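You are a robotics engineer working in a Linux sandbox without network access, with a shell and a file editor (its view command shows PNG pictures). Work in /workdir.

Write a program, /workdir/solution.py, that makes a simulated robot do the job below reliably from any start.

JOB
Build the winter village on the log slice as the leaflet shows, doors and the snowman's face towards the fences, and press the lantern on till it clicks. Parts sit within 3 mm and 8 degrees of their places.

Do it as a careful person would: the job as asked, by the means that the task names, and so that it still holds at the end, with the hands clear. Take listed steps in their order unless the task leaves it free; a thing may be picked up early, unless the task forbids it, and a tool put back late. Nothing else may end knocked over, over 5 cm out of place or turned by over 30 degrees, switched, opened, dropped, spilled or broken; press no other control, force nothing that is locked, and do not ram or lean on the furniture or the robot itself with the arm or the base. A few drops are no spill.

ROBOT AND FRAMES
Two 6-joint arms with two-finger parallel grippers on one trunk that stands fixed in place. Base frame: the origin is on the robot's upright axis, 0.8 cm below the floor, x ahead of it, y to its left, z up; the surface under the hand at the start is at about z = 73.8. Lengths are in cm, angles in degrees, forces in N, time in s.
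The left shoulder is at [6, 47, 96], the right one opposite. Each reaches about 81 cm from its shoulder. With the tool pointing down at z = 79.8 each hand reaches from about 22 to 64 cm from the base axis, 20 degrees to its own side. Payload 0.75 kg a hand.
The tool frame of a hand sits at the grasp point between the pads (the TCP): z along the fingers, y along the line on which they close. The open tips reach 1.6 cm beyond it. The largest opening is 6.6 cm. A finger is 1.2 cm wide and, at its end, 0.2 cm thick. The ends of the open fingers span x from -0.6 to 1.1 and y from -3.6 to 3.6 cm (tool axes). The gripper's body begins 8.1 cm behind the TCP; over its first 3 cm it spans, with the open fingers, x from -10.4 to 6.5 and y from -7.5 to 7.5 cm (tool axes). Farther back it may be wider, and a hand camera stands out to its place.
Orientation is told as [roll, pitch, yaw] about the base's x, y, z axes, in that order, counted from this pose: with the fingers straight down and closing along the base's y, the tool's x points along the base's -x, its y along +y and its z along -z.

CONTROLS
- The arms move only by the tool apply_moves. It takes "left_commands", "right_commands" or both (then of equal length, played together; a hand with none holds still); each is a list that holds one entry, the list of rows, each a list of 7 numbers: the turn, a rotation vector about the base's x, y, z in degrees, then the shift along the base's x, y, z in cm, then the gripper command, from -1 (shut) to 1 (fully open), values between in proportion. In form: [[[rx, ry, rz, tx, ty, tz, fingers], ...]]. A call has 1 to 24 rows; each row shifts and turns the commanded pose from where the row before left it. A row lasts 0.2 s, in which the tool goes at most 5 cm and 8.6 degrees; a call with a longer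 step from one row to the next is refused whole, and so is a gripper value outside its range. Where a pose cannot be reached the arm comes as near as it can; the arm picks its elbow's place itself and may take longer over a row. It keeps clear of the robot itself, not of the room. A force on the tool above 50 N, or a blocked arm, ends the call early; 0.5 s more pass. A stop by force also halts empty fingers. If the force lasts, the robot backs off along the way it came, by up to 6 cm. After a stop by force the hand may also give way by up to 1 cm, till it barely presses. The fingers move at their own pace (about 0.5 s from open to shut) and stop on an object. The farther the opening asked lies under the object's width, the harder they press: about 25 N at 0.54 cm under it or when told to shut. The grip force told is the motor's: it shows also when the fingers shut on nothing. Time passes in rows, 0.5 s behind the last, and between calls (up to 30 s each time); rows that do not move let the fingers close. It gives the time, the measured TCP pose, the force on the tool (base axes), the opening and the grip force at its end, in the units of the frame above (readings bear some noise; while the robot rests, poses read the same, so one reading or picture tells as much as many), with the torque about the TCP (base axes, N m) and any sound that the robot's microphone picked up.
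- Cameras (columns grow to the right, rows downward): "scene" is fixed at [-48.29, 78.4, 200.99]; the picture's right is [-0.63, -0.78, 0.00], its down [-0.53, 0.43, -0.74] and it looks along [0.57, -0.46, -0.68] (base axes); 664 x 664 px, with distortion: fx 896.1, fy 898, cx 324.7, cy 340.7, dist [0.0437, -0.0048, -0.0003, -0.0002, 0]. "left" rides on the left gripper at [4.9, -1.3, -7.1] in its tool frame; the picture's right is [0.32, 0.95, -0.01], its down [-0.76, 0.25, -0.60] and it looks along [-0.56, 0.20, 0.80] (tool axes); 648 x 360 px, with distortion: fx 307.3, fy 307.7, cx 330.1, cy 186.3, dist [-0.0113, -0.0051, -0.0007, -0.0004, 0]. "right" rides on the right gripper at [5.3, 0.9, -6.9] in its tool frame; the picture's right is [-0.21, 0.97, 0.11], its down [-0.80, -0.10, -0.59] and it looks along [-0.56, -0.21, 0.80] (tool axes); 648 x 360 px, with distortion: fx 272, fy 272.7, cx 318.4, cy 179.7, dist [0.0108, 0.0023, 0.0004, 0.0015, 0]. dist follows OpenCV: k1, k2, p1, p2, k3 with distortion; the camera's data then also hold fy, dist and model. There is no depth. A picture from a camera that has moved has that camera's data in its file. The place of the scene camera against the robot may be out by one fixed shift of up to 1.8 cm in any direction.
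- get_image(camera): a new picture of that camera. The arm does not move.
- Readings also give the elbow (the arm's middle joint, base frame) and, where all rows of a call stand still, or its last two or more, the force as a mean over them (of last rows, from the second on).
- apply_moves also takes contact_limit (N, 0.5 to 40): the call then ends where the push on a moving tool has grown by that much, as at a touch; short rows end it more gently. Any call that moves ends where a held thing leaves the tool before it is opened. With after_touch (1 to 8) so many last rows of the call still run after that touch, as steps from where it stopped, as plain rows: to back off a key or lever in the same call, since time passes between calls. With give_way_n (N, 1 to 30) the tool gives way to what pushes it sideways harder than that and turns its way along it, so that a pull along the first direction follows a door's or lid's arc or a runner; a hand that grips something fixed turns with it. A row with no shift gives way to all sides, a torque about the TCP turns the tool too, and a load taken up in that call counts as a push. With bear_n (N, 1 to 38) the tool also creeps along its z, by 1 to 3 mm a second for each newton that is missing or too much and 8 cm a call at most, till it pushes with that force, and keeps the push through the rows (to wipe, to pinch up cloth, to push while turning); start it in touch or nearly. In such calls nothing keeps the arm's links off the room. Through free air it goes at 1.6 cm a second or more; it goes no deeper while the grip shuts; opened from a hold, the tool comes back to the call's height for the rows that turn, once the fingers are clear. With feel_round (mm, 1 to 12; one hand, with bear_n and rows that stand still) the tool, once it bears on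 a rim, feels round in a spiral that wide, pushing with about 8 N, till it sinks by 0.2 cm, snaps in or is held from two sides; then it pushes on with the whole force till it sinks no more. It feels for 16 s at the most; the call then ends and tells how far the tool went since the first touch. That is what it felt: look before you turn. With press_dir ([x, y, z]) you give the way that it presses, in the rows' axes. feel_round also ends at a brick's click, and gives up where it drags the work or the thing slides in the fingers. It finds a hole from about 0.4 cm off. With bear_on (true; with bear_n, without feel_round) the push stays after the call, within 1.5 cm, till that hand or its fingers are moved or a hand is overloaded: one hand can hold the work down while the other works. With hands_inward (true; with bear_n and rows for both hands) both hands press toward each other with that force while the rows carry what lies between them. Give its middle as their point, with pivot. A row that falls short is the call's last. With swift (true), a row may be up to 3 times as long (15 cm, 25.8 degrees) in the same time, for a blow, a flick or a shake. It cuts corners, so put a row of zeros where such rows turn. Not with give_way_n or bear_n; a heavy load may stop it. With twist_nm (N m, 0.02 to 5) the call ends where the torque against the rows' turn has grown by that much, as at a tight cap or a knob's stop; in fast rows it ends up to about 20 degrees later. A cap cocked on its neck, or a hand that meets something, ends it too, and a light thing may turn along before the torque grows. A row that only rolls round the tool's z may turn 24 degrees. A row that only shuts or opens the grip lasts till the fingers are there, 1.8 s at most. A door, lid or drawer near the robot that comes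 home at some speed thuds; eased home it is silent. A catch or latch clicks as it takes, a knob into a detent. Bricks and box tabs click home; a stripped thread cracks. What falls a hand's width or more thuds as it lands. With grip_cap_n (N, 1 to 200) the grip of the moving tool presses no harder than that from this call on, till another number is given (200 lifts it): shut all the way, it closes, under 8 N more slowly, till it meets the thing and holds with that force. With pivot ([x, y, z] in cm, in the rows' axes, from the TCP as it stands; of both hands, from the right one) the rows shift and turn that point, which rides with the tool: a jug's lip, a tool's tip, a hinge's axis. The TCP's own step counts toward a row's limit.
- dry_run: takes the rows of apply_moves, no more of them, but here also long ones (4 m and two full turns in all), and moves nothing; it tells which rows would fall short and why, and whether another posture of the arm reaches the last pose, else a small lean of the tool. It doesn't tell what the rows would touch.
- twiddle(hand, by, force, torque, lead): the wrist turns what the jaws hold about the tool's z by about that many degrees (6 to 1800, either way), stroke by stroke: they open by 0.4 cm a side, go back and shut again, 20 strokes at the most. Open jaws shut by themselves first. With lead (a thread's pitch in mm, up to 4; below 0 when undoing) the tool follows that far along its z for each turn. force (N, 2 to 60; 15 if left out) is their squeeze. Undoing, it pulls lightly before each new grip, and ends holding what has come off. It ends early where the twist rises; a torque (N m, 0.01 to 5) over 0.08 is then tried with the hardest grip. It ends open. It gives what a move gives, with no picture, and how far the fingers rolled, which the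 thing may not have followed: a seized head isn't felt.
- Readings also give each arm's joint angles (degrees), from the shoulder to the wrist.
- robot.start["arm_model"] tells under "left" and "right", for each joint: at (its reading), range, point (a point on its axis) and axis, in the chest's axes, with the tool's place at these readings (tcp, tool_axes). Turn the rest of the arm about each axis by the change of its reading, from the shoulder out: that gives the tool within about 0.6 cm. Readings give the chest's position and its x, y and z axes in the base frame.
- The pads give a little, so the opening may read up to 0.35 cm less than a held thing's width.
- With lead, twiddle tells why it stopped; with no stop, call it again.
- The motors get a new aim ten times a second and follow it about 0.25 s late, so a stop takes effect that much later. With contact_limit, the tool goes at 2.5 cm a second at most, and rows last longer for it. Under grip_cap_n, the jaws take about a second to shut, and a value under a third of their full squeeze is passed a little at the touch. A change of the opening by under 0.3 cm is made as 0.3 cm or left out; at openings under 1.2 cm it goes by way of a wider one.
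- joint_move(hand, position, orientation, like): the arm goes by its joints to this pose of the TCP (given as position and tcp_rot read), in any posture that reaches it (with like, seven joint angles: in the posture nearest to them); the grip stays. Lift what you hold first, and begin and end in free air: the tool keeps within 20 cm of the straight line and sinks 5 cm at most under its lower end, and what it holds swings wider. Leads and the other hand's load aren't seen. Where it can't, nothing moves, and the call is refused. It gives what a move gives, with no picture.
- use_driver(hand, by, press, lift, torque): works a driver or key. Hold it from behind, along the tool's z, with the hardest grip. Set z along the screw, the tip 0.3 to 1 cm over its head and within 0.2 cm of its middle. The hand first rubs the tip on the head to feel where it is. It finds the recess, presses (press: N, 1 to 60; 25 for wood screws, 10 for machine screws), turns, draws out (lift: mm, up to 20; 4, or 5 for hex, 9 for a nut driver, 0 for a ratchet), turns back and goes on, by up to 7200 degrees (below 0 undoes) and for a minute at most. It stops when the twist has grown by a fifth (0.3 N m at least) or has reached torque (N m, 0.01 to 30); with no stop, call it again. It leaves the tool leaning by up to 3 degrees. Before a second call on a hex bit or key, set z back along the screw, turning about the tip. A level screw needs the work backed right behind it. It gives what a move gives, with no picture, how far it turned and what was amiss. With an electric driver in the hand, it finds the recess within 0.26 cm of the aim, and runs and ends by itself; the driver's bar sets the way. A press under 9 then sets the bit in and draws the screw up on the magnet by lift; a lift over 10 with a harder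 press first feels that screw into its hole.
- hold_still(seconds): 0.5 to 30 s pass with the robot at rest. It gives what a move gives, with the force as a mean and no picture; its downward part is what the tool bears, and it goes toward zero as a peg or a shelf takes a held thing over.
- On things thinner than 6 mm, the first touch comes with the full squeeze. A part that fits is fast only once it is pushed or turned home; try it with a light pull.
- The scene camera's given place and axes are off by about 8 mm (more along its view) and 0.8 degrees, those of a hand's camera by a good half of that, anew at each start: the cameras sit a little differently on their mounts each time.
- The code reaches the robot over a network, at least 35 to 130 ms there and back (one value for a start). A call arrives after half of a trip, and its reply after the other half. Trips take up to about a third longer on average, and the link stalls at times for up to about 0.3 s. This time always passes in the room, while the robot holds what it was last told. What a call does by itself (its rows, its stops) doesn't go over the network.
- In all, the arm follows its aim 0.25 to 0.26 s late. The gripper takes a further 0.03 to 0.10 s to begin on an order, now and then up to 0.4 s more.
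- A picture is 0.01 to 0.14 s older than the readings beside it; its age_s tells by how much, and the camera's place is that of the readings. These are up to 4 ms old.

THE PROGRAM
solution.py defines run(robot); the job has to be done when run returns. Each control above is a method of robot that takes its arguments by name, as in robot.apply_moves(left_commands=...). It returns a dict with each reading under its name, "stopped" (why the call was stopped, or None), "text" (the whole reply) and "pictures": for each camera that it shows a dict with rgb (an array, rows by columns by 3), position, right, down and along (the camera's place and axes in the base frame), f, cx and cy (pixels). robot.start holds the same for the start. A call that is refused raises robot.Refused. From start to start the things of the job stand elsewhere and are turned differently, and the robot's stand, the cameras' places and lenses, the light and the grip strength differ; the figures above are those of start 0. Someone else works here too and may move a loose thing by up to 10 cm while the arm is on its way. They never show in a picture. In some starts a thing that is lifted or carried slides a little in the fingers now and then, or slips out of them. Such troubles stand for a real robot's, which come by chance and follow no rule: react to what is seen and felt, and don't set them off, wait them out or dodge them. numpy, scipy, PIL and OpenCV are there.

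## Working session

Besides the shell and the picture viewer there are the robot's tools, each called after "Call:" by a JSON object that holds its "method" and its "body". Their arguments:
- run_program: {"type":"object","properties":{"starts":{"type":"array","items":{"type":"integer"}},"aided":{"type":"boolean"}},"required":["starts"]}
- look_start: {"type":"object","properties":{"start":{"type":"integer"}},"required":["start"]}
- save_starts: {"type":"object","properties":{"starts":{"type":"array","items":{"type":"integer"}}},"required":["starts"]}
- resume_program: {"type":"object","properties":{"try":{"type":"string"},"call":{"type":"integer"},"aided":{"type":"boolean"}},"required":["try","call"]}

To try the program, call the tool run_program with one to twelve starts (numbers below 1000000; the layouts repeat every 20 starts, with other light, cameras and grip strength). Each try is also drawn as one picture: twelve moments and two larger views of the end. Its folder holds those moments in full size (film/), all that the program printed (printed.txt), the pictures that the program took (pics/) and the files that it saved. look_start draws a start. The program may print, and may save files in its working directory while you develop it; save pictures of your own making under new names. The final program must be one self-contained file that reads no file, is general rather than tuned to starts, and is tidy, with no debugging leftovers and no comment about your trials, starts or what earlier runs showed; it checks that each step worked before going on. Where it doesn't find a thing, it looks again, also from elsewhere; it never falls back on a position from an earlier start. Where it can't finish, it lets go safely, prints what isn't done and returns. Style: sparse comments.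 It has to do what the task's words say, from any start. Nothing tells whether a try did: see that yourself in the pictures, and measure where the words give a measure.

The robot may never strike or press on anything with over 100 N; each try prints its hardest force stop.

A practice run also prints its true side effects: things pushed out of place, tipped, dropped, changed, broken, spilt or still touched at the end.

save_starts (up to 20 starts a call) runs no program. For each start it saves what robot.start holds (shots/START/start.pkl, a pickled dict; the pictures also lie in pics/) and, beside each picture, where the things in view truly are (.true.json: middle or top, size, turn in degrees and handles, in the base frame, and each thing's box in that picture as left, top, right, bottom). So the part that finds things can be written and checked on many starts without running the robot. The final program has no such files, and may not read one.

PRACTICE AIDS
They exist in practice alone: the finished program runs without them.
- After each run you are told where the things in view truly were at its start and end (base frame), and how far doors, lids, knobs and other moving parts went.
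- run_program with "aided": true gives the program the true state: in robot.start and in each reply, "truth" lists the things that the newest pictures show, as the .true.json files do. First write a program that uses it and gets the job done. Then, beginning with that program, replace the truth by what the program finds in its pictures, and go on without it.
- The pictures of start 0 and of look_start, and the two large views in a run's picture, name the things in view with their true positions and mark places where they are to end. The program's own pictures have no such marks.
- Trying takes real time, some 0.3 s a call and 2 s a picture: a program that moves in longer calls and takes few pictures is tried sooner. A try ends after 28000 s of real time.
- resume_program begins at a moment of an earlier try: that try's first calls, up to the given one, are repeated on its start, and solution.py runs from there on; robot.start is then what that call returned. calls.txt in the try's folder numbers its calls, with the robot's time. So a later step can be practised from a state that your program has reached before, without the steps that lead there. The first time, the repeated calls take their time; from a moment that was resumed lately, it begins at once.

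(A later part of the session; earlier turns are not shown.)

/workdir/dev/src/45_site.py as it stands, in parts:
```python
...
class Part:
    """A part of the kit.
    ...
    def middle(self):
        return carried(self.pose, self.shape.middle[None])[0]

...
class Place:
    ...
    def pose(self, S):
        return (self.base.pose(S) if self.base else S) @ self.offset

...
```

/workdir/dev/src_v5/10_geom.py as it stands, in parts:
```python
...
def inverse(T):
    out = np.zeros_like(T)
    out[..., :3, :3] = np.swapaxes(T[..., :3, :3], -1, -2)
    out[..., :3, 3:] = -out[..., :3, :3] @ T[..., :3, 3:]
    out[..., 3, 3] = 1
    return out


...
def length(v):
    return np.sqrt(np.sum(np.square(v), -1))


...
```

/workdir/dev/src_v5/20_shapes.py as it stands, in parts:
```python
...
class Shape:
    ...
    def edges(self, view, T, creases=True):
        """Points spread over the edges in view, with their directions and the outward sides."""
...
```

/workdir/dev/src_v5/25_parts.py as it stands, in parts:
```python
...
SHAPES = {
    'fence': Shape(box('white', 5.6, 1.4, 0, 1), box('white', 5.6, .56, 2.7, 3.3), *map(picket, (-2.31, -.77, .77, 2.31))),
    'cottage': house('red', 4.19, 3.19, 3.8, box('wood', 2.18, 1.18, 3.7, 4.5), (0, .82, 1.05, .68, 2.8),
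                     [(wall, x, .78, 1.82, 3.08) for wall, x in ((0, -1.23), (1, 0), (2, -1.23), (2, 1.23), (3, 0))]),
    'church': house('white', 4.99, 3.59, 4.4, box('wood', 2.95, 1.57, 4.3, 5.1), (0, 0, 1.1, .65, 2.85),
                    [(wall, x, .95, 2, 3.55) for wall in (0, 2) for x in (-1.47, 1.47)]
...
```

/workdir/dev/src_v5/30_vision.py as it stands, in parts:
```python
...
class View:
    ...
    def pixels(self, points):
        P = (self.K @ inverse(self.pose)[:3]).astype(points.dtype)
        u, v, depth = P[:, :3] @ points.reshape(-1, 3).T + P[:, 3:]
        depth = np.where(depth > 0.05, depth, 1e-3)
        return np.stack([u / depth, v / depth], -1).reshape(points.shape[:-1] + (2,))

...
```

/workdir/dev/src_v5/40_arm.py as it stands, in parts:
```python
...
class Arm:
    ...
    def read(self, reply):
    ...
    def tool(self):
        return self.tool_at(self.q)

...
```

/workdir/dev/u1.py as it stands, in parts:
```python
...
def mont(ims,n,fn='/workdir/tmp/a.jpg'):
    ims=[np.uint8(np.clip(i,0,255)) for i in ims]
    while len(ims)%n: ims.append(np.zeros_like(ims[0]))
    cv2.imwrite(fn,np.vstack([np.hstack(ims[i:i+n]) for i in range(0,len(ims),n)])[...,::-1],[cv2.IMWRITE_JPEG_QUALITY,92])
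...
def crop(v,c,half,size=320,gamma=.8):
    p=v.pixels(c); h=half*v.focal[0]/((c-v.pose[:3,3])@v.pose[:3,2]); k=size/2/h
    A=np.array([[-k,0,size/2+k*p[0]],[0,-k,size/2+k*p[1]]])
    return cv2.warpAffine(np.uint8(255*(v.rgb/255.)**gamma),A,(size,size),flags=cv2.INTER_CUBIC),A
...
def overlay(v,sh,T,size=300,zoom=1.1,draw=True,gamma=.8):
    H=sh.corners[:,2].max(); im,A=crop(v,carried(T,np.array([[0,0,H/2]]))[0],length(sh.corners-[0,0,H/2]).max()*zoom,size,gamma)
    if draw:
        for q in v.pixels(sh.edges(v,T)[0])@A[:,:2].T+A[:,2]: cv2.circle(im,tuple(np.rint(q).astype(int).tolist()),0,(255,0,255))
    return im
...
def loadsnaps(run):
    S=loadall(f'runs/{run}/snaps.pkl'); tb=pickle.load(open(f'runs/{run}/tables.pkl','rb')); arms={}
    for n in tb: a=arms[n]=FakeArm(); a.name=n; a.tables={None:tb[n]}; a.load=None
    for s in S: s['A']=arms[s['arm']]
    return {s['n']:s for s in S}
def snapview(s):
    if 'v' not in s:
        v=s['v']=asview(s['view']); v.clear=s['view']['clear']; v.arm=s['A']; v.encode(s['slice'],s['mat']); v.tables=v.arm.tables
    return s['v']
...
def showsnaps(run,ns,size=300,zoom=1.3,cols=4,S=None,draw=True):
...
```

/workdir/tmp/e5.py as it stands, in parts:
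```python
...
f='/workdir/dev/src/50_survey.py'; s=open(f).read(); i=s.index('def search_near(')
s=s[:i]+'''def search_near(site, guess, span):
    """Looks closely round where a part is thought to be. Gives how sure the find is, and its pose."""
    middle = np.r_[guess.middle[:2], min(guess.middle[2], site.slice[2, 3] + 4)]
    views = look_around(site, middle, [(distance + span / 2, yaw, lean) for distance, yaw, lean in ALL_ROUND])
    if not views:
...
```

```bash
cd /workdir && python3 - <<'E'
exec(open('dev/u1.py').read())
S=loadsnaps('018_start101')
ns=[n for n in S if 746<n<=772][:12]
print(ns)
s0=S[ns[0]]; f=[Part(*p) for p in s0['parts'] if p[0]=='fence']; f=min(f,key=lambda p:length(p.middle[:2]-[39,6]))
mont([overlay(snapview(S[n]),f.shape,f.pose,300,1.3,i<2) for i,n in enumerate(ns)],4)
E
```

```text
[748, 750, 753, 755, 757, 759, 761, 764, 766, 768, 770, 772]
```

View /workdir/tmp/a.jpg

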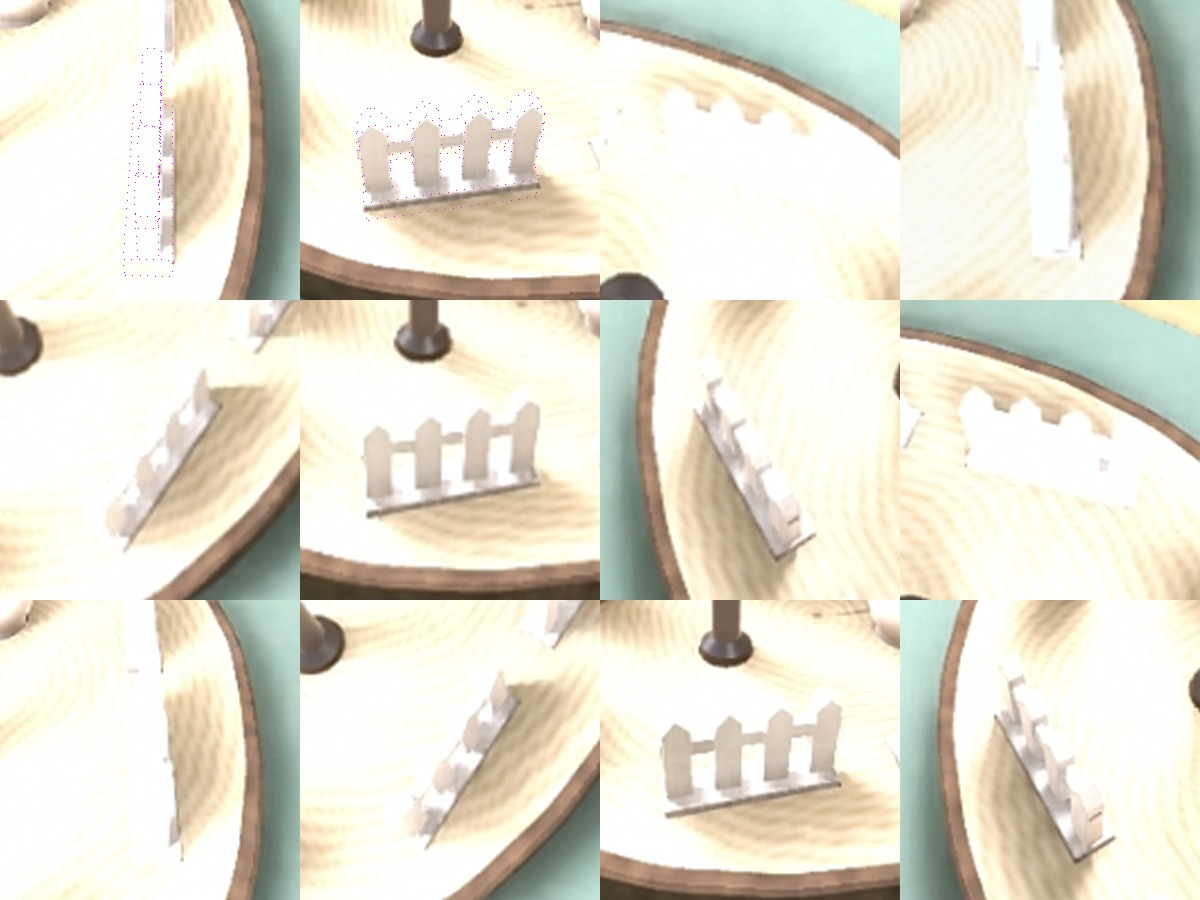

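```bash
cd /workdir && grep -n -E "lantern|lamp" dev/src/25_parts.py; python3 - <<'E'
exec(open('dev/u1.py').read())
S=loadsnaps('018_start107')
ns=[n for n in S if 588<n<=684]
print(ns)
showsnaps('018_start107',[594,599,603,605,611,615,617,623,651,656,660,662],300,2.6,4,S)
E
```

```text
56:    'lamp post': Shape(lathe('black', (1.96, 0), (2.11, .1), (2.11, 1.2), (1.2, 1.6)), lathe('black', (1.2, 1), (1.2, 5.82)),
58:    'lantern': Shape(lathe('black', (1.45, 0), (1.6, .08), (1.6, .2)), lathe('yellow', (1.57, .1), (1.57, 1.73)),
63:SHAPES['lamp'] = Shape(*SHAPES['lamp post'].solids[:2],
64:                       *(Solid(solid.paint, solid.corners + 5.75 * UP) for solid in SHAPES['lantern'].solids))
[590, 592, 594, 599, 601, 603, 605, 611, 613, 615, 617, 623, 625, 627, 629, 634, 636, 638, 640, 645, 647, 649, 651, 656, 660, 662, 665, 667, 669, 671, 673, 676, 678, 680, 682, 684]
```

View /workdir/tmp/a.jpg

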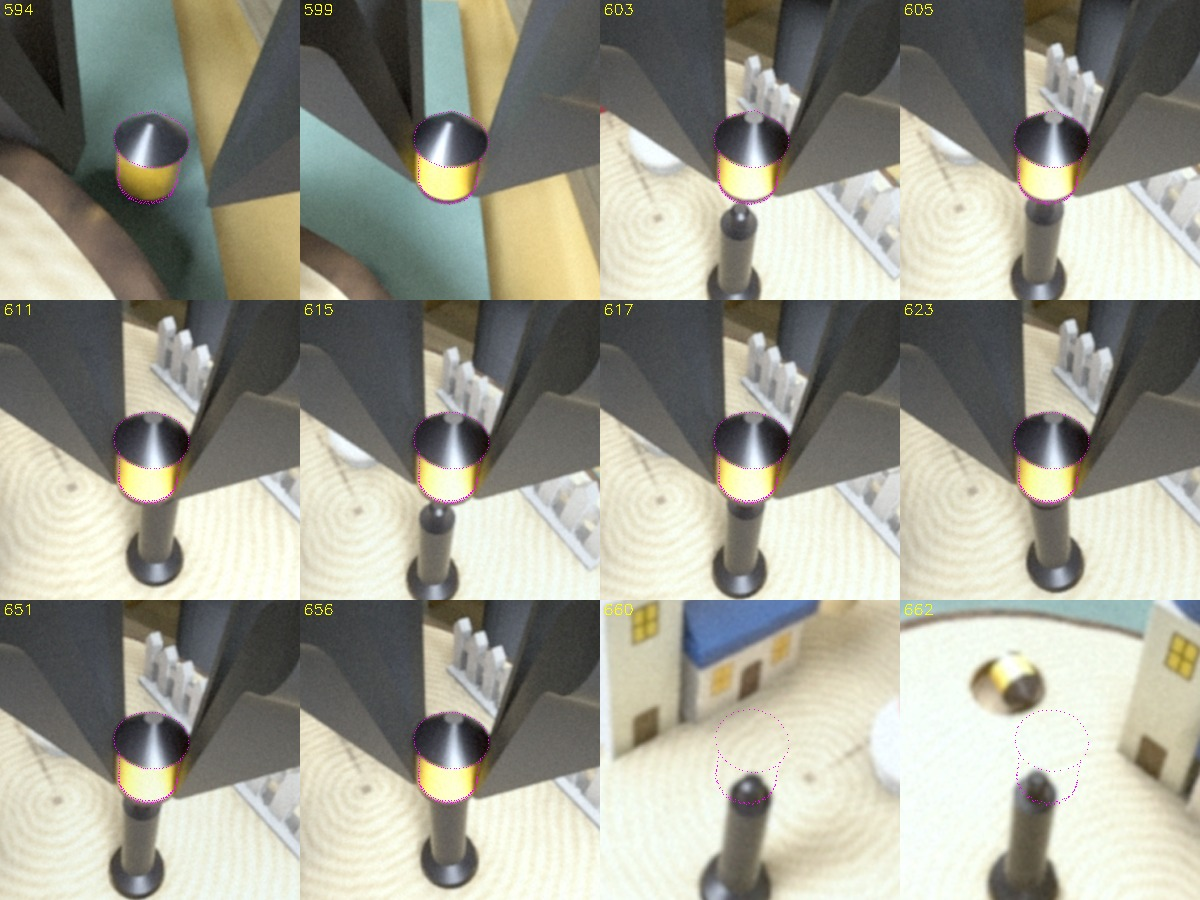

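```bash
cd /workdir && sed -n 54,64p dev/src/25_parts.py; python3 - <<'E'
exec(open('dev/u1.py').read())
S=loadsnaps('018_start107')
ims=[]
for n in [603,605,611,617,623,651]:
    s=S[n]; v=snapview(s); nx=S[min(k for k in S if k>n)]
    L=v.tool@nx['hold']; P=[p[1] for p in s['parts'] if p[0]=='lamp post'][0]
    im,A=crop(v,L[:3,3]+[0,0,0.3],2.2,420,.7)
    for sh,T,c in((SHAPES['lantern'],L,(255,0,255)),(SHAPES['lamp post'],P,(0,255,0))):
        for q in v.pixels(sh.edges(v,T)[0])@A[:,:2].T+A[:,2]: cv2.circle(im,tuple(np.rint(q).astype(int).tolist()),0,c)
    cv2.putText(im,str(n),(3,14),0,.5,(255,255,0)); ims.append(im)
    print(n,(inverse(P)@L)[:3,3],(L-P)[:3,3],'cam',v.pose[:3,3]-L[:3,3],'hold',nx['hold'][:3,3], nx['hold'][:3,2])
print(s['cal'][1],s['cal'][2])
mont(ims,3)
E
```

```text
    'hat': Shape(lathe('black', (2.3, 0), (2.41, .07), (2.41, .16), (2.3, .22)), lathe('red', (1.63, .1), (1.63, .6)),
                 lathe('black', (1.56, .2), (1.63, 1.78))),
    'lamp post': Shape(lathe('black', (1.96, 0), (2.11, .1), (2.11, 1.2), (1.2, 1.6)), lathe('black', (1.2, 1), (1.2, 5.82)),
                       lathe('black', (.6, 5.7), (.6, 6.5), (.4, 6.6))),
    'lantern': Shape(lathe('black', (1.45, 0), (1.6, .08), (1.6, .2)), lathe('yellow', (1.57, .1), (1.57, 1.73)),
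                     lathe('black', (1.82, 1.72), (.2, 2.52))),
    'spruce': tree('teal', 2.42, (2.25, 2.92), (2.88, 3.14), (.28, 6.85)),
    'fir': tree('fir', 3.02, (3.08, 3.09), (3.95, 3.52), (.42, 8.83)),
}
SHAPES['lamp'] = Shape(*SHAPES['lamp post'].solids[:2],
                       *(Solid(solid.paint, solid.corners + 5.75 * UP) for solid in SHAPES['lantern'].solids))
603 [-0.07 -0.1   7.96] [-0.08  0.09  7.96] cam [4.97 3.25 7.86] hold [0.42 0.03 1.99] [-0.18  0.   -0.98]
605 [ 0.14 -0.2   7.04] [-0.19 -0.11  7.04] cam [5.15 3.36 8.04] hold [0.23 0.06 2.2 ] [-0.14 -0.   -0.99]
611 [0.15 0.48 6.28] [ 0.48 -0.2   6.28] cam [4.72 3.32 8.32] hold [0.23 0.06 2.21] [-0.15 -0.   -0.99]
617 [-0.05  0.11  7.21] [0.12 0.05 7.21] cam [4.87 3.21 8.28] hold [0.23 0.06 2.2 ] [-0.15 -0.   -0.99]
623 [0.32 0.39 6.34] [ 0.36 -0.35  6.34] cam [4.72 3.36 8.3 ] hold [0.23 0.06 2.2 ] [-0.14 -0.   -0.99]
651 [-0.1  -0.01  7.19] [-0.    0.12  7.19] cam [4.83 3.21 8.3 ] hold [0.23 0.06 2.2 ] [-0.15 -0.   -0.99]
[[ 0.22 -0.77 -0.6   4.79]
 [ 0.97  0.2   0.11 -0.86]
 [ 0.04 -0.61  0.79 -6.82]
 [ 0.    0.    0.    1.  ]] [[ 0.23 -0.77 -0.6   5.39]
 [ 0.97  0.2   0.11 -1.31]
 [ 0.04 -0.61  0.79 -6.88]
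 [ 0.    0.    0.    1.  ]]
```

View /workdir/tmp/a.jpg

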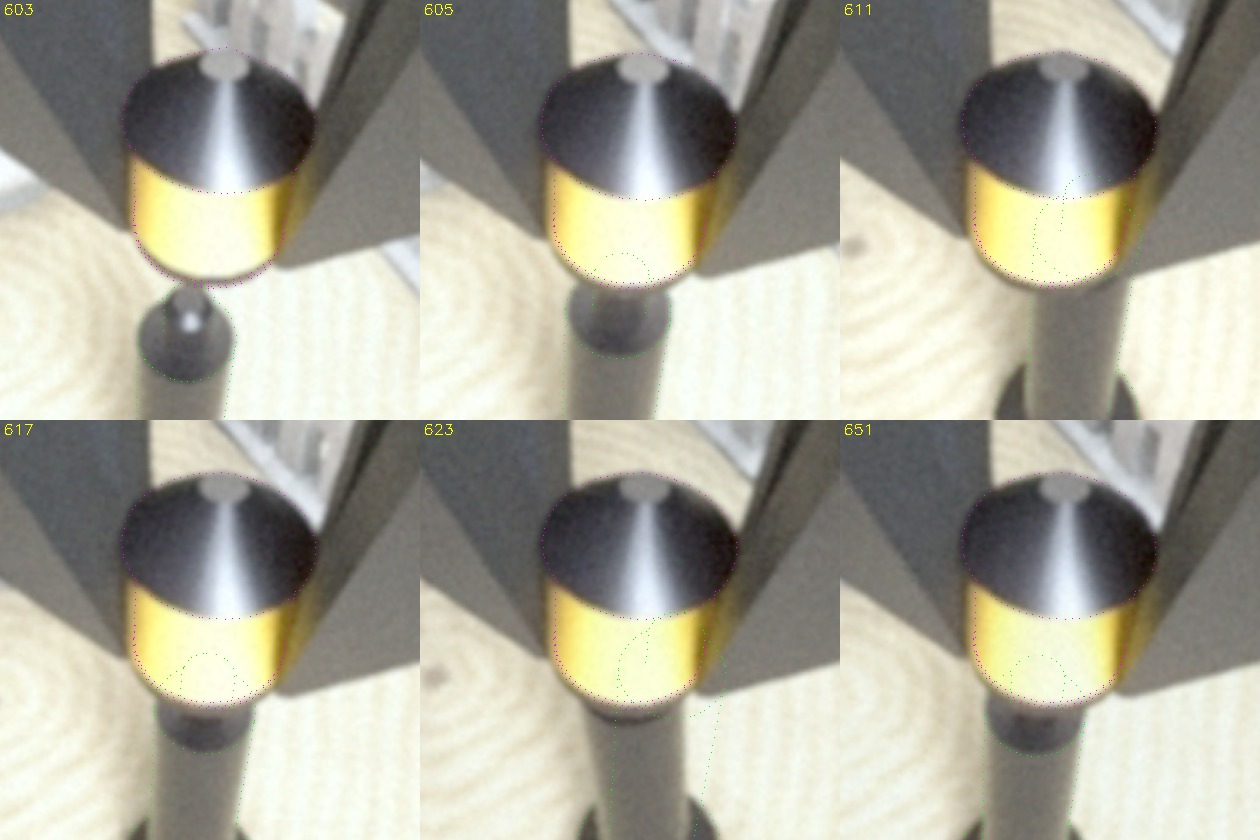

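```bash
cd /workdir && cat > dev/q16.py <<'E'
import re,glob,sys,numpy as np
np.set_printoptions(precision=1,suppress=True,linewidth=200)
want=sys.argv[1]
arr=lambda s:[np.array(x.split(),float) for x in re.findall(r'\[([-\d\. e+]+)\]',s)]
for f in sorted(glob.glob('runs/01[4-9]*/notes.txt')+glob.glob('runs/02*/notes.txt')):
    on=False; out=''
    for l in open(f):
        if 'PLAN' in l:
            if on and sl: print(f[5:8],f.split('start')[1].split('/')[0],head,'slide',np.median(sl,0),'met %.2f'%np.median(mt),out)
            on=('PLAN '+want) in l and 'rest' not in l; out=''; sl=[]; mt=[]; slid=False; head=''
        if not on: continue
        if 'gripped' in l: head='w'+l.split('gripped')[1].split()[0]+' mz%4.1f'%arr(l)[0][2]
        if 'hold met' in l and not slid and ' D' not in out: a=arr(l); sl.append((a[0]+a[1])[3:]); mt.append(float(l.split('met')[1].split()[0]))
        if 'SLID' in l: slid=True; out+=' SLID'+str(a[1][3:])
        if 'at mouth' in l: out+=' |'
        if ' down ' in l: out+=' D'+str(arr(l)[0])
        if 'wiggled' in l: out+=' W'+str(arr(l)[0])
        if 'snap' in l: out+=' snap'
E
python3 dev/q16.py lantern | sed 's/  */ /g'
```

```text
014 22 w1.51 mz 0.0 slide [-0.4 0.5 0.6] met 0.83 | D[ 0.5 0.4 -1.2] snap
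014 23 w1.49 mz-2.5 slide [ 0.9 -0.1 0.5] met 0.78 SLID[ 0.2 -0.1 0.1] SLID[ 0.2 -0.1 0.1] | D[1. 1.7 5. ] W[ 3.1 4.1 -2.9] | D[1.9 1.7 4.8] W[ 2.7 4. -2.6] SLID[ 0.2 -0.1 0.1] SLID[ 0.2 -0.1 0.1] | D[ 0.1 -1.3 -1.2] snap
014 25 w1.48 mz-1.9 slide [-0.4 0.1 0.7] met 0.73 SLID[-0.3 -0. 0.6] SLID[-0.3 -0. 0.6] | D[ 0. -0.1 -0.9] snap
014 28 w1.51 mz-0.2 slide [-0.5 -0.2 0.7] met 0.69 | D[ 0.3 -0.1 -0.8] snap
014 30 w1.52 mz 1.2 slide [-0.1 0.6 0.1] met 0.82 | D[ 0.2 -0.1 -0.6] snap
014 32 w1.52 mz 1.7 slide [-0. 0.2 0.5] met 0.76 | D[-0.3 0.4 -0.6] snap
014 33 w1.52 mz-0.7 slide [-0.5 -0.3 0.5] met 0.71 | D[ 0.1 -0.5 -0.4] SLID[-0.7 -0.1 0.9] snap
014 34 w1.62 mz-0.3 slide [-1.7 -0.2 2.1] met 0.58 SLID[-1.5 0. 2.1] SLID[-1.5 0. 2.1] | D[-0.7 1. -0.5] snap
014 36 w1.50 mz 2.7 slide [-0.8 0.2 1.3] met 0.69 SLID[-0.7 0.1 1. ] | D[1.9 3.4 4.8] W[ 2.4 5.1 -2.7] | D[ 0.4 -0.6 -1. ] SLID[-0.7 0.1 1. ] snap
014 37 w1.50 mz-0.5 slide [-2.3 0.7 2.3] met 0.76 SLID[-2.2 0.2 2.3] | D[ 1.4 0.8 -1.3] snap
014 38 w1.52 mz-0.8 slide [-0.9 0.4 0.1] met 0.78 | D[ 1.4 1.8 -1.6] snap
014 39 w1.60 mz-0.8 slide [-0.1 -0.2 0.8] met 0.61 | D[-0.4 -1.2 -0.3] snap
015 40 w1.54 mz 0.2 slide [-0.6 -0.2 0.1] met 0.61 SLID[-0.2 -0.1 0. ] | D[ 0.1 0.4 -0.7] snap
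015 41 w1.51 mz-0.6 slide [-0.1 -0.7 0.4] met 0.71 | | D[ 1.1 0.2 -0.9] snap
015 44 w1.54 mz 1.1 slide [-0.8 -0.4 1. ] met 0.57 SLID[-0.5 -0.2 1.1] | D[-0.4 0.2 0.1] SLID[-0.5 -0.2 1.1] snap
015 46 w1.55 mz-1.1 slide [-0.8 -0.7 0.1] met 0.74 SLID[-0.2 -0.2 0.2] | D[-0.3 1.7 -1.3] snap
015 47 w1.44 mz-5.1 slide [ 1.3 -0.3 -1.3] met 0.33 SLID[ 2.2 -0.2 -1.9] | | SLID[ 2.2 -0.2 -1.9] |
015 49 w1.49 mz 0.3 slide [-2.1 0.9 2.4] met 0.67 SLID[-1.9 0.6 2.2] SLID[-1.9 0.6 2.2] | | D[ 0.8 1.4 -0.7] snap
015 51 w1.48 mz-0.3 slide [ 0.3 0.8 -0.6] met 0.72 SLID[ 0.2 0.1 -0.3] SLID[ 0.2 0.1 -0.3] | D[1.5 1.8 4.1] W[ 2.6 3.5 -3.9] SLID[ 0.2 0.1 -0.3] | D[ 0.1 1. -1.3] snap
015 54 w1.62 mz-1.3 slide [-2.3 -0.3 1.2] met 0.54 SLID[ 0. 0.5 -3.3] | D[ 1.9 -1.9 2.8] W[-0.2 0. -5.4] SLID[ 0. 0.5 -3.3] snap
015 55 w1.54 mz-0.4 slide [ 0.6 -0.2 -0.3] met 0.79 SLID[ 0.2 -0. -0.2] | | D[-0.5 -0.5 0.7] snap
015 56 w1.50 mz 0.8 slide [-0.3 0.2 0.3] met 0.64 | D[ 0.6 0.4 -0.9] SLID[-0.2 0.1 0.3] snap
015 58 w1.49 mz-1.7 slide [-0.3 0. 1.6] met 0.72 SLID[-0.6 0.1 1.2] SLID[-0.6 0.1 1.2] | D[3.1 1.2 3.5] W[ 3.9 2.4 -3.6] | D[ 0.4 -0.3 3.2] W[ 2.6 1. -4.1] | D[2.9 0. 3.1] W[ 4.7 0.8 -4.5] | D[1.8 1.6 3.4] W[ 3.6 2.6 -4. ] | D[1.5 1.9 3.4] W[ 4.8 2.9 -4.2] | D[ 1.5 -0.8 0.4] snap
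015 59 w1.62 mz 0.4 slide [-0.7 -0.5 2.1] met 0.54 | snap D[ 0.5 -0.2 -2.7] SLID[-0.9 -0.1 1.8]
016 60 w1.52 mz 0.2 slide [-3.1 -0.4 -1.3] met 0.52 SLID[-2.7 -0.1 -1.3] SLID[-2.7 -0.1 -1.3] SLID[-2.7 -0.1 -1.3] | D[-2.1 1.7 -1.3] snap
016 61 w1.54 mz-0.4 slide [-0.5 -0.3 0.5] met 0.67 SLID[-0.2 -0.1 0.4] | | | D[-0.2 1.3 -0.4] snap
016 62 w1.51 mz-1.2 slide [-0.4 0.6 0.2] met 0.80 | | D[-0.1 -0.2 -0.5] snap
016 63 w1.53 mz 0.1 slide [ 1.1 0.4 -2. ] met 0.68 SLID[ 0.8 -0.1 -2. ] SLID[ 0.8 -0.1 -2. ] | D[0.2 3.1 3.5] W[ 3. 7. -4.5] | D[0.6 2.7 3.3] W[ 0.6 1.8 -9.7] snap
016 65 w1.50 mz 0.5 slide [-0.6 0.3 1. ] met 0.67 | D[ 0.1 -1. -1.8] snap SLID[-0.2 0.1 0.3]
016 67 w1.48 mz 2.6 slide [-0.9 0.8 1.2] met 0.84 SLID[-0.5 0.2 1. ] | D[-0.5 0.2 -1.1] snap
016 69 w1.50 mz 0.6 slide [-0.5 0.9 0.5] met 0.77 | D[ 0.6 0.2 -0.7] snap
016 70 w1.56 mz-1.8 slide [-0.8 0.6 1.3] met 0.78 SLID[-2.9 0.3 2.9] | D[2.5 1.3 3.1] W[ 3.5 2.2 -4. ] | D[1.4 0.9 2.8] W[ 3.6 3.5 -4.4] SLID[-2.9 0.3 2.9] | D[1.6 0.4 2.4] W[ 3.1 1.8 -5.2] | D[2.8 1.5 2.1] W[ 4. 1.9 -4.9] | D[0. 0. 2.3] W[ 3.1 1.7 -4.8] | D[ 3.8 -0.3 2.3] W[ 5.2 2.1 -5.2] | D[3.4 2.2 2.2] W[ 6.5 2.9 -5.2] | D[1.6 0.4 2. ] W[ 2.8 2.5 -5. ]
016 70 w1.52 mz-2.0 slide [ 0.8 0.4 -1.5] met 0.81 SLID[ 0.7 -0.1 -1.3] | D[ 1.1 -0.7 -1.3] SLID[ 0.7 -0.1 -1.3] snap
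016 71 w1.51 mz-0.1 slide [0.5 0.4 0.7] met 0.86 SLID[-1.8 0.1 3.1] | D[1.2 2.2 3.5] W[ 2.5 4.1 -4. ] | D[ 1.2 1.3 -2.3] snap
016 73 w1.52 mz-1.4 slide [ 0.5 -0.4 -0.3] met 0.78 SLID[ 0.1 0. -0.2] | snap D[-0.3 -0. -1.7] SLID[ 0.1 0. -0.2]
016 74 w1.54 mz 0.7 slide [-1.6 0. 0.7] met 0.53 | D[ 0.4 0.8 -0.9] snap
016 76 w1.49 mz 2.0 slide [-2.6 0. -1.2] met 0.11 SLID[-2.4 0.6 -1.1] | D[2. 2.7 5.1] W[ 3.9 4.9 -2.7] SLID[-2.4 0.6 -1.1] | D[4.8 2.1 3.8] W[ 5. 5.4 -3.1] | D[1. 1.4 4.2] W[ 3.1 3.5 -3.4] | D[1.8 2.3 4.2] W[ 3.9 3.5 -3.4] | D[4.2 1.8 3.7] W[ 4.5 2.6 -3.4] | D[4.8 3. 4. ] W[ 4.8 4.2 -3.3] | D[2.3 4.2 4. ] W[ 4. 5.4 -3.5] | D[0.9 1.5 3.9] W[ 2.9 4.1 -3.6]
016 76 w1.49 mz 2.7 slide [ 1.2 0.5 -1.2] met 0.87 SLID[ 0.6 -0.1 -1. ] SLID[ 0.6 -0.1 -1. ] | D[ 0.5 0.5 -0.5] SLID[ 0.6 -0.1 -1. ] snap
017 64 w1.64 mz 0.3 slide [-1.1 -0.5 2.3] met 0.46 | D[-0.7 1.1 -0.1] snap
017 66 w1.51 mz 0.3 slide [-0.6 -0.3 0.9] met 0.70 | D[-2.4 0.5 -1.4] snap
017 72 w1.50 mz-1.1 slide [-0.8 0.4 2. ] met 0.74 | D[-0.7 -1. 0.3] snap
017 75 w1.57 mz-2.1 slide [-0.1 0. -0.2] met 0.80 | D[-1.4 1.5 -1.1] snap
017 77 w1.51 mz 0.4 slide [-1.8 0.4 1.6] met 0.84 SLID[-0.9 0.1 1.4] | D[0.9 3. 4.3] W[ 0.4 3.6 -7.8] snap
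017 78 w1.54 mz-0.2 slide [-0.2 0.3 0.6] met 0.81 | | D[-0.8 1.2 -0.6] snap
017 79 w1.60 mz-1.4 slide [-1.2 -0.3 2.2] met 0.50 | D[ 0. -0.4 0.8] snap
017 81 w1.51 mz 0.0 slide [-0.7 -0. 0.8] met 0.69 | D[-0.6 -0. 0.2] snap
017 87 w1.51 mz 1.3 slide [-0.4 0.6 0.1] met 0.81 SLID[-0.2 0.1 0.2] | D[ 0.5 -0.2 -1.6] snap
017 89 w1.52 mz-0.2 slide [ 0.6 0.4 -0.3] met 0.75 SLID[ 0.1 -0. -0.2] | D[ 0.9 0.6 -0.5] snap
017 94 w1.46 mz-0.9 slide [-1.7 0.3 -1.9] met 0.34 SLID[ 0.1 0.2 -0.2] | D[-0.9 0.8 2.3] W[-2.6 2.6 -4.7] | D[-0.1 0.8 2.9] W[-0.2 0.3 -9.5] SLID[ 0.1 0.2 -0.2] snap
018 100 w1.54 mz 0.1 slide [-0.5 0. 0.8] met 0.56 | D[-1.3 0.1 -0.3] snap
018 101 w1.51 mz-0.2 slide [-0. -0.6 0.5] met 0.58 | D[-1.2 1.4 -0.7] snap
018 102 w1.49 mz 0.7 slide [0.8 0.6 0.2] met 0.76 | D[ 0.2 0.2 -0.6] snap
018 103 w1.53 mz-0.5 slide [-1.4 0.9 1.3] met 0.67 SLID[-1.1 0.4 1.8] | D[1.5 0.7 3.6] W[ 3.1 2.5 -3.8] | D[1.1 1.2 3.6] W[ 3.9 1. -4. ] | D[ 1.3 -0.6 -2.4] snap
018 104 w1.58 mz 0.1 slide [ 0.5 -0.4 0.8] met 0.58 | | D[-1.4 0.2 -0.7] snap
018 105 w1.53 mz-1.0 slide [-0.1 0.1 -0. ] met 0.80 | D[-1.4 -0.9 -0.9] snap
018 106 w1.52 mz-0.7 slide [-0.8 -0.3 1. ] met 0.79 | D[-0.9 0.5 -0.4] snap
018 107 w1.47 mz 2.4 slide [-1. 0.5 1.6] met 0.69 SLID[-1.3 0.3 2. ] | D[0.3 2.4 3.5] W[ 0.5 5.2 -4.2] | D[1.5 2.3 3.2] W[ 2.2 4.6 -3.9] | D[1. 1. 3.5] W[ 1.3 3.5 -3.9] | D[1.1 3.2 3.4] W[ 1.1 4.7 -3.8] | D[0.8 2.6 3.5] W[ 0.2 3.7 -4.1]
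018 108 w1.56 mz-1.6 slide [-1.3 -0.1 0.8] met 0.73 | D[-0.1 -0.6 -1.4] snap
018 109 w1.51 mz 0.9 slide [-0.1 0.5 0.5] met 0.77 | D[ 1.1 -0.5 -0.3] snap
018 110 w1.50 mz-0.3 slide [-0.6 0.6 0.1] met 0.77 | D[ 0.6 -0.4 -0.2] snap
018 112 w1.48 mz 1.2 slide [-0.8 0.9 0.7] met 0.74 | D[ 0.1 -0.2 -0.5] snap
```

```bash
cd /workdir && cat > dev/q17.py <<'E'
import re,glob,sys,numpy as np
np.set_printoptions(precision=1,suppress=True,linewidth=200)
arr=lambda s:[np.array(x.split(),float) for x in re.findall(r'\[([-\d\. e+]+)\]',s)]
for want in sys.argv[1:]:
  n=0; Z=[]
  for f in sorted(glob.glob('runs/01[4-9]*/notes.txt')+glob.glob('runs/02*/notes.txt')):
    on=False; out=''
    for l in open(f):
        if 'PLAN' in l:
            if on and out.count('|')>1: print(f[5:8],f.split('start')[1].split('/')[0],out)
            elif on and 'D' in out: n+=1; Z.append(D)
            on=('PLAN '+want) in l and 'rest' not in l; out=''
        if not on: continue
        if 'hold met' in l: a=arr(l)
        if 'SLID' in l and np.linalg.norm(a[1][3:])>.7: out+=' S'+str(a[1][3:])
        if 'at mouth' in l: out+=' |'; k=0
        if 'pecked' in l:
            k+=1
            if k==2: out+=' P'+str(arr(l)[0])
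        if ' down ' in l: D=arr(l)[0]; out+=' D'+str(D)
        if 'wiggled' in l: out+=' W'+str(arr(l)[0])
  Z=np.array(Z); print(want,'first-try',n,'Dz',np.percentile(Z[:,2],[0,10,50,90,100]),'lat',np.percentile(np.hypot(*Z[:,:2].T),[50,90,100]))
E
python3 dev/q17.py hat 'snowman head' spire | sed 's/  */ /g'; sed -n 1,200p dev/src/55_plan.py
```

```text
014 30 | P[-1.5 0.7 -2.1] | P[ 0.7 -1. -5.7] D[ 0.2 0.4 -0.4]
014 34 | P[-0.8 1.3 -2.2] | P[-0.3 0.3 -6.1] D[-1.8 0.9 -0.8]
015 51 S[-0.6 -0.2 1.5] | P[-0.8 0.2 -1.6] | P[-0.7 0.7 -1.4] | P[-1.3 -0.5 -6.2] D[-0.9 0.4 -2.2]
016 61 | P[-1. 0.4 -2.1] | P[ 0.8 -0.4 -5.9] D[ 0.3 0.3 -1.7]
016 65 S[-1.2 -0.1 1.5] | P[ 0. 0.6 -4.2] D[-0.8 -0.3 1.6] W[-2.3 2.8 -0.9] | P[ 0.2 0.3 -2.7] D[-0.6 -0.8 -1.3]
016 67 | P[-1.9 0.3 0.4] | P[ 1.8 -0.4 -5.9] D[ 0. -0. -0.6]
016 74 | P[-1.1 1.6 -0.8] | P[-0.1 1.2 -3.8] D[-0.8 2.6 -0.7]
017 64 | P[-0.4 -0.3 -5.7] D[-3.2 0.9 2.8] W[-3.7 1.1 -3. ] S[ 2.6 -0.1 0.7] | P[ 0.2 0.8 -5.5] D[ 0.1 1.2 -0. ]
018 103 | P[-3. 0.8 -0.4] | P[-0.8 0.1 -1.7] | P[-3.3 1.5 -0.3] | P[ 0.1 -0.5 -6.9] D[-0.9 -0.4 -0.9]
018 107 | P[-2.4 1.3 0.3] | P[-2.4 1.4 0.7] | P[ 0.1 -0.6 -3.6] D[ 0. 0.3 -0.5]
018 109 | P[-2.7 2.2 0.5] | P[-0.3 0.6 -5.4] D[-1. 1. 0.8]
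hat first-try 48 Dz [-2.6 -2.1 -1. 0.3 3.6] lat [0.7 1.7 2.6]
014 34 | P[-1. 2.5 -0.1] | P[-0.7 1.1 -0.3] | P[-0.1 -0.6 -5.1] D[-0.8 -0. -0.2] S[ 1.1 -0.1 -1. ]
014 37 S[ 0.7 -0. -1.3] | P[0.4 2.8 1. ] | P[ 0.8 0.3 -4.1] D[0.6 0.1 0.6]
014 37 S[ 0.6 -0. -1.1] | P[1.4 2.9 0.8] | P[ 1.1 0.5 -4.8] D[0.8 1. 1. ]
015 47 S[ 0.2 -0.1 -0.7] | P[ 1. 1.9 -1.4] | P[ 0.4 1.6 -3.3] D[0.3 1.6 0.1]
016 63 | P[-0.8 1. -0.3] | P[-1.3 0.2 -1.1] | P[-1.4 -0.8 -3. ] D[-0.5 -0.8 -0.3]
016 74 | P[-0.6 3.3 -1. ] | P[-0.2 -0.1 -1.9] | P[-0.7 -0.4 -4.3] D[-1. 2.2 0.1]
017 64 | P[-0.5 1. -1.9] | P[ 0.8 0.4 -7.2] D[ 0.4 0.8 -0.8]
017 89 | P[3.9 2.4 0. ] | P[ 1.2 0.3 -4.3] D[2.5 1.3 0.5]
018 105 | P[-2.3 1.4 0.1] | P[ 0.7 -0.5 -3.3] D[-0.5 -0.7 0.6]
018 108 | P[-2.2 0.7 -0.8] | P[ 0.4 0. -4.8] D[-0.1 0.5 -1.4]
018 110 | P[-2.2 3.1 0.6] | P[ 1. -0.6 -6.3] D[ 0.2 -0.3 -0.4]
snowman head first-try 52 Dz [-1.6 -0.9 -0.6 0.2 2.5] lat [0.9 2.2 2.7]
015 47 | P[-0.7 2.6 1.8] | P[-0.4 0.1 -1.4] | P[-0.9 1.6 2.3] | P[-0.2 0. -6.5] D[-0.1 0.7 -0.4]
016 60 | P[ 3. -0.7 0.6] | P[ 0.1 -0.6 -2.4] D[ 0.2 0. -0.7]
016 61 | P[-1.6 2. 0.9] | P[ 0.2 -0.5 -5.1] D[-0.1 -0.1 -0.1]
016 65 S[ 0.3 -0.1 -0.9] | P[ 0.5 0.8 -2. ] | P[-0.4 1.1 -2.1] | P[-0.2 -1.3 -2.7] D[ 0.1 -0.5 -1.1]
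016 70 | P[ 3.5 1.3 -0. ] | P[ 1.3 -0.3 -4.2] D[ 1.6 -0.4 -0.5]
016 74 | P[2.6 0.9 2.3] | P[-1. -0.3 -4.6] D[-0.8 -0.1 -0. ]
spire first-try 53 Dz [-1.4 -0.9 -0. 1.3 2.4] lat [1. 1.9 2.7]


# ---------------------------------------------------------------- planning

@functools.cache
def own_costs(name):
    """Cost of each grasp of a part as such; the hand must not meet the part anywhere else."""
    shape, kind = SHAPES[name], KINDS[name]
    costs = np.zeros(kind.grasps.shape[:3]) + kind.costs[:, None]
    for hold, width in enumerate(kind.widths):
        points = hand_points(width)
        distance = shape.distance(carried(kind.grasps[0, hold], points)) - np.where(points[:, 2] < -5, 0.4, -0.15)
        costs[:, hold, distance.min(-1) < 0] = 0 if name == 'snowman head' else np.inf
    if name == 'snowman head':
        beside_nose = abs(kind.turns[:, 0, 0])
        costs += np.where(beside_nose > 0.75, np.inf, 2 * beside_nose ** 2)[:, None, None]
    return costs


def grasp_costs(arm, relief, name, pose):
    """Cost of each grasp by which an arm might hold a part at a pose: by turn, grip and lean."""
    kind = KINDS[name]
    tools = pose @ kind.grasps
    slant = np.arccos(np.clip(-tools[..., 2, 2], -1, 1))
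    costs = own_costs(name) + (slant / (22 * DEG)) ** 2 + 3 * np.maximum(tools[..., 2, 0], 0)
    costs += 30 * np.maximum(abs(tools[..., 2, 1]) - 0.14, 0)
    costs[(slant > 72 * DEG) | (abs(tools[..., 2, 1]) > 0.5)] = np.inf
    for hold, (width, span) in enumerate(zip(kind.widths, kind.spans)):
        usable = np.isfinite(costs[:, hold])
        T = tools[:, hold][usable]
        usable[usable] = arm.reaches(T) & arm.reaches(raised(T, 7))
        costs[:, hold][~usable] = np.inf
        T = tools[:, hold][usable]
        shut = hand_points(width)
        hand = np.r_[hand_points(min(span + 1.3, WIDEST)), shut[abs(shut[:, 2] + 2.2) < 2]]
        points = carried(T, hand)
        sight = carried(T, np.linspace(TIP, arm.mount()[:3, 3], 9)[2:])
        costs[:, hold][usable] += (np.where(relief.gap(points, 0.2) < 0.03, np.inf, 0) + arm.tightness(T)
                                   + 3 * (relief.gap(points, 0.6) < 0.03) + 5 * (relief.gap(points[:, hand[:, 2] < -1], 0.6) < 0.1)
                                   + (relief.gap(points, 1.4) < 0.03) + 2 * (relief.gap(sight, 0.6) < 0))
    return costs


def entries(arm, place, pose):
    """The ways in which a part may slide into its place, each with the tilt that makes a corner catch."""
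    kind = KINDS[place.name]
    outward = unit((pose[:3, 3] - arm.shoulder) @ pose[:3, :2])
    if kind.round:
        ways = turn(2, np.array([30, -60, 120, -150]) * DEG)[:, :2, :2] @ outward
        tilts = ways * 4 * DEG * (place.base is None)
    else:
        ways = grid([place.side] if place.side else [-1, 1], [-1, 1])
        ways = ways[np.argsort(-ways @ outward)]
        tilts = ways * np.clip(0.15 / kind.joint, 3 * DEG, 6 * DEG) * (-1 if place.base else 1)
    return [(np.r_[way, 0], np.r_[-tilt[1], tilt[0], 0]) for way, tilt in zip(ways, tilts)]


def entry_costs(arm, relief, place, S):
    """Cost of each grasp for each of the entries."""
    pose, depth = place.pose(S), KINDS[place.name].depth
    tilted = [grasp_costs(arm, relief, place.name, pose @ motion([*tilt, 0, 0, depth])) + 0.7 * rank
              for rank, (_, tilt) in enumerate(entries(arm, place, pose))]
    return (grasp_costs(arm, relief, place.name, pose) + tilted) / 2


def free_spots(site, relief, part, place):
    """Level spots, clear of other things, on the way from a part to its place."""
    spots = carried(site.mat, grid(np.arange(-35, 35.1, 0.5), np.arange(-13, 13.1, 0.5), [0]))
    spots[:, 2] = Relief(site.ground()).height(spots)
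    edges = Relief(list(carried(site.slice, SLICE_POINTS)[:, None]) + [site.post_hole])
    room = np.sum([relief.height(spots, margin) < spots[:, 2] + 0.1 for margin in (3.8, 5, 6.4)], 0)
    free = (room > 0) & (edges.height(spots, 2.2) == 0)
    detour = length(spots - part.middle) + length(spots - place.pose(site.slice)[:3, 3]) - 8 * room
    return spots[free][peaks(spots[free], -detour[free], 7, 7)]


Move = collections.namedtuple('Move', 'cost arm grasp grip turned rest entries alike')


def plan(site, part, place):
    """The first move of the cheapest way to its place; where need be, the part rests in between."""
    kind, relief = part.kind, site.relief(part)

    def costs_at(pose):
        return np.array([grasp_costs(arm, relief, part.name, pose) for arm in site.arms])

    def best_turn(costs):
        return costs if kind.mark else costs.min(-3, keepdims=True)

    start = costs_at(part.pose) + part.dislike
    by_entry = np.array([entry_costs(arm, relief, place, site.slice) for arm in site.arms])
    stops, costs, onward = [None], [by_entry.min(1) + part.dislike], np.zeros(1)
    upright = part.pose[2, 2] > 0.9
    if not upright or np.min(start + best_turn(costs[0])) > 9:
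        attitudes = np.concatenate([turn(2, np.arange(0, 360 if kind.mark else 360 / len(kind.turns), 30) * DEG)]
                                   + [headings[::2] for headings in rests(part.name)[1:] if not upright])
        stops += [shift(spot) @ attitude for spot in free_spots(site, relief, part, place) for attitude in attitudes]
        costs += [costs_at(pose) for pose in stops[1:]]
        ends = best_turn(np.array(costs)).reshape(len(stops), -1)
        lying = 15 * np.array([pose[2, 2] < 0.9 for pose in [part.pose, *stops[1:]]])
        onward = np.r_[lying[0], np.full(len(stops) - 1, np.inf)]
        for _ in range(3):
            by_rest = np.min((ends + onward[:, None])[1:], 0, initial=np.inf)
            onward[1:] = 5 + np.min(ends[1:] + np.minimum(by_rest, ends[0] + lying[1:, None]), 1)
    totals = start + best_turn(np.array(costs)) + onward[:, None, None, None, None]
    stop, arm, side, hold, lean = np.unravel_index(totals.argmin(), totals.shape)
    last = side if kind.mark else costs[stop][arm, :, hold, lean].argmin()
    ways, ranks = entries(site.arms[arm], place, place.pose(site.slice)), by_entry[arm, :, last, hold, lean]
    ways = [ways[index] for index in np.argsort(ranks) if ranks[index] < ranks.min() + 8]
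    alike = np.zeros_like(start)
    alike[arm, :, hold] = abs(LEANS - LEANS[lean]) < 12 * DEG
    return Move(totals.min(), site.arms[arm], kind.grasps[side, hold, lean], hold, kind.turns[last - side], stops[stop], ways, alike)


def next_move(site, place):
    """The loose part that is easiest to bring to a place, or is in the way there, and the first move with it."""
    return min(((part, plan(site, part, place)) for part in site.loose() if part.name == place.name),
               key=lambda option: (not site.bears(option[0]), option[1].cost))


def hardship(site, S):
    """How much too hard the rest of the job would be, were the slice at S."""
    trial, total = copy.copy(site), 0
    trial.parts, trial.places = [copy.copy(part) for part in site.parts], leaflet()
    trial.move_slice(S)
    for place, real in zip(trial.places, site.places):
        if real.part:
            place.part = trial.parts[site.parts.index(real.part)]
        else:
            place.part, move = next_move(trial, place)
            place.part.pose = place.pose(S)
            total += np.clip(move.cost, 9, 40) - 9
    return total


def best_drag(site):
    """Where to start and end a drag of the slice that is worth while, or None. The slice stays near its home."""
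    bores = [place for place in site.places if place.name in ('snowman body', 'lamp post') and not place.part]
    now = hardship(site, site.slice) if bores and not site.clicked else 0
    if now < 8:
        return None
    beside = Relief([hull for part in site.loose() if not site.bears(part) for hull in part.hulls()])
    best = (now - 6, None)
    for place, angle in itertools.product(bores, np.arange(120, 241, 30) * DEG):
        bore = place.pose(site.slice)[:3, 3] + 0.15 * UP
        step = (site.home[:3, 3] + 3.9 * turn(2, angle)[:3, 0] - site.slice[:3, 3]) * [1, 1, 0]
        lever = bore - site.slice[:3, 3]
        spin = np.cross(lever, step)[2] / 9.5 ** 2
        S = nudged(site.slice, [0, 0, spin, *step])
        if abs(wrap(heading(S) - heading(site.home))) < 20 * DEG and not beside.height(carried(S, SLICE_POINTS), 1.4).any():
            pull = place.pose(S)[:3, 3] + 0.15 * UP - bore
            slack = KINDS[place.name].joint[0] / 2 - 0.6
            best = min(best, (hardship(site, S), [bore, bore + pull + slack * unit(pull)]), key=lambda option: option[0])
    note('  hardship', now, best[0])
    return best[1]
```

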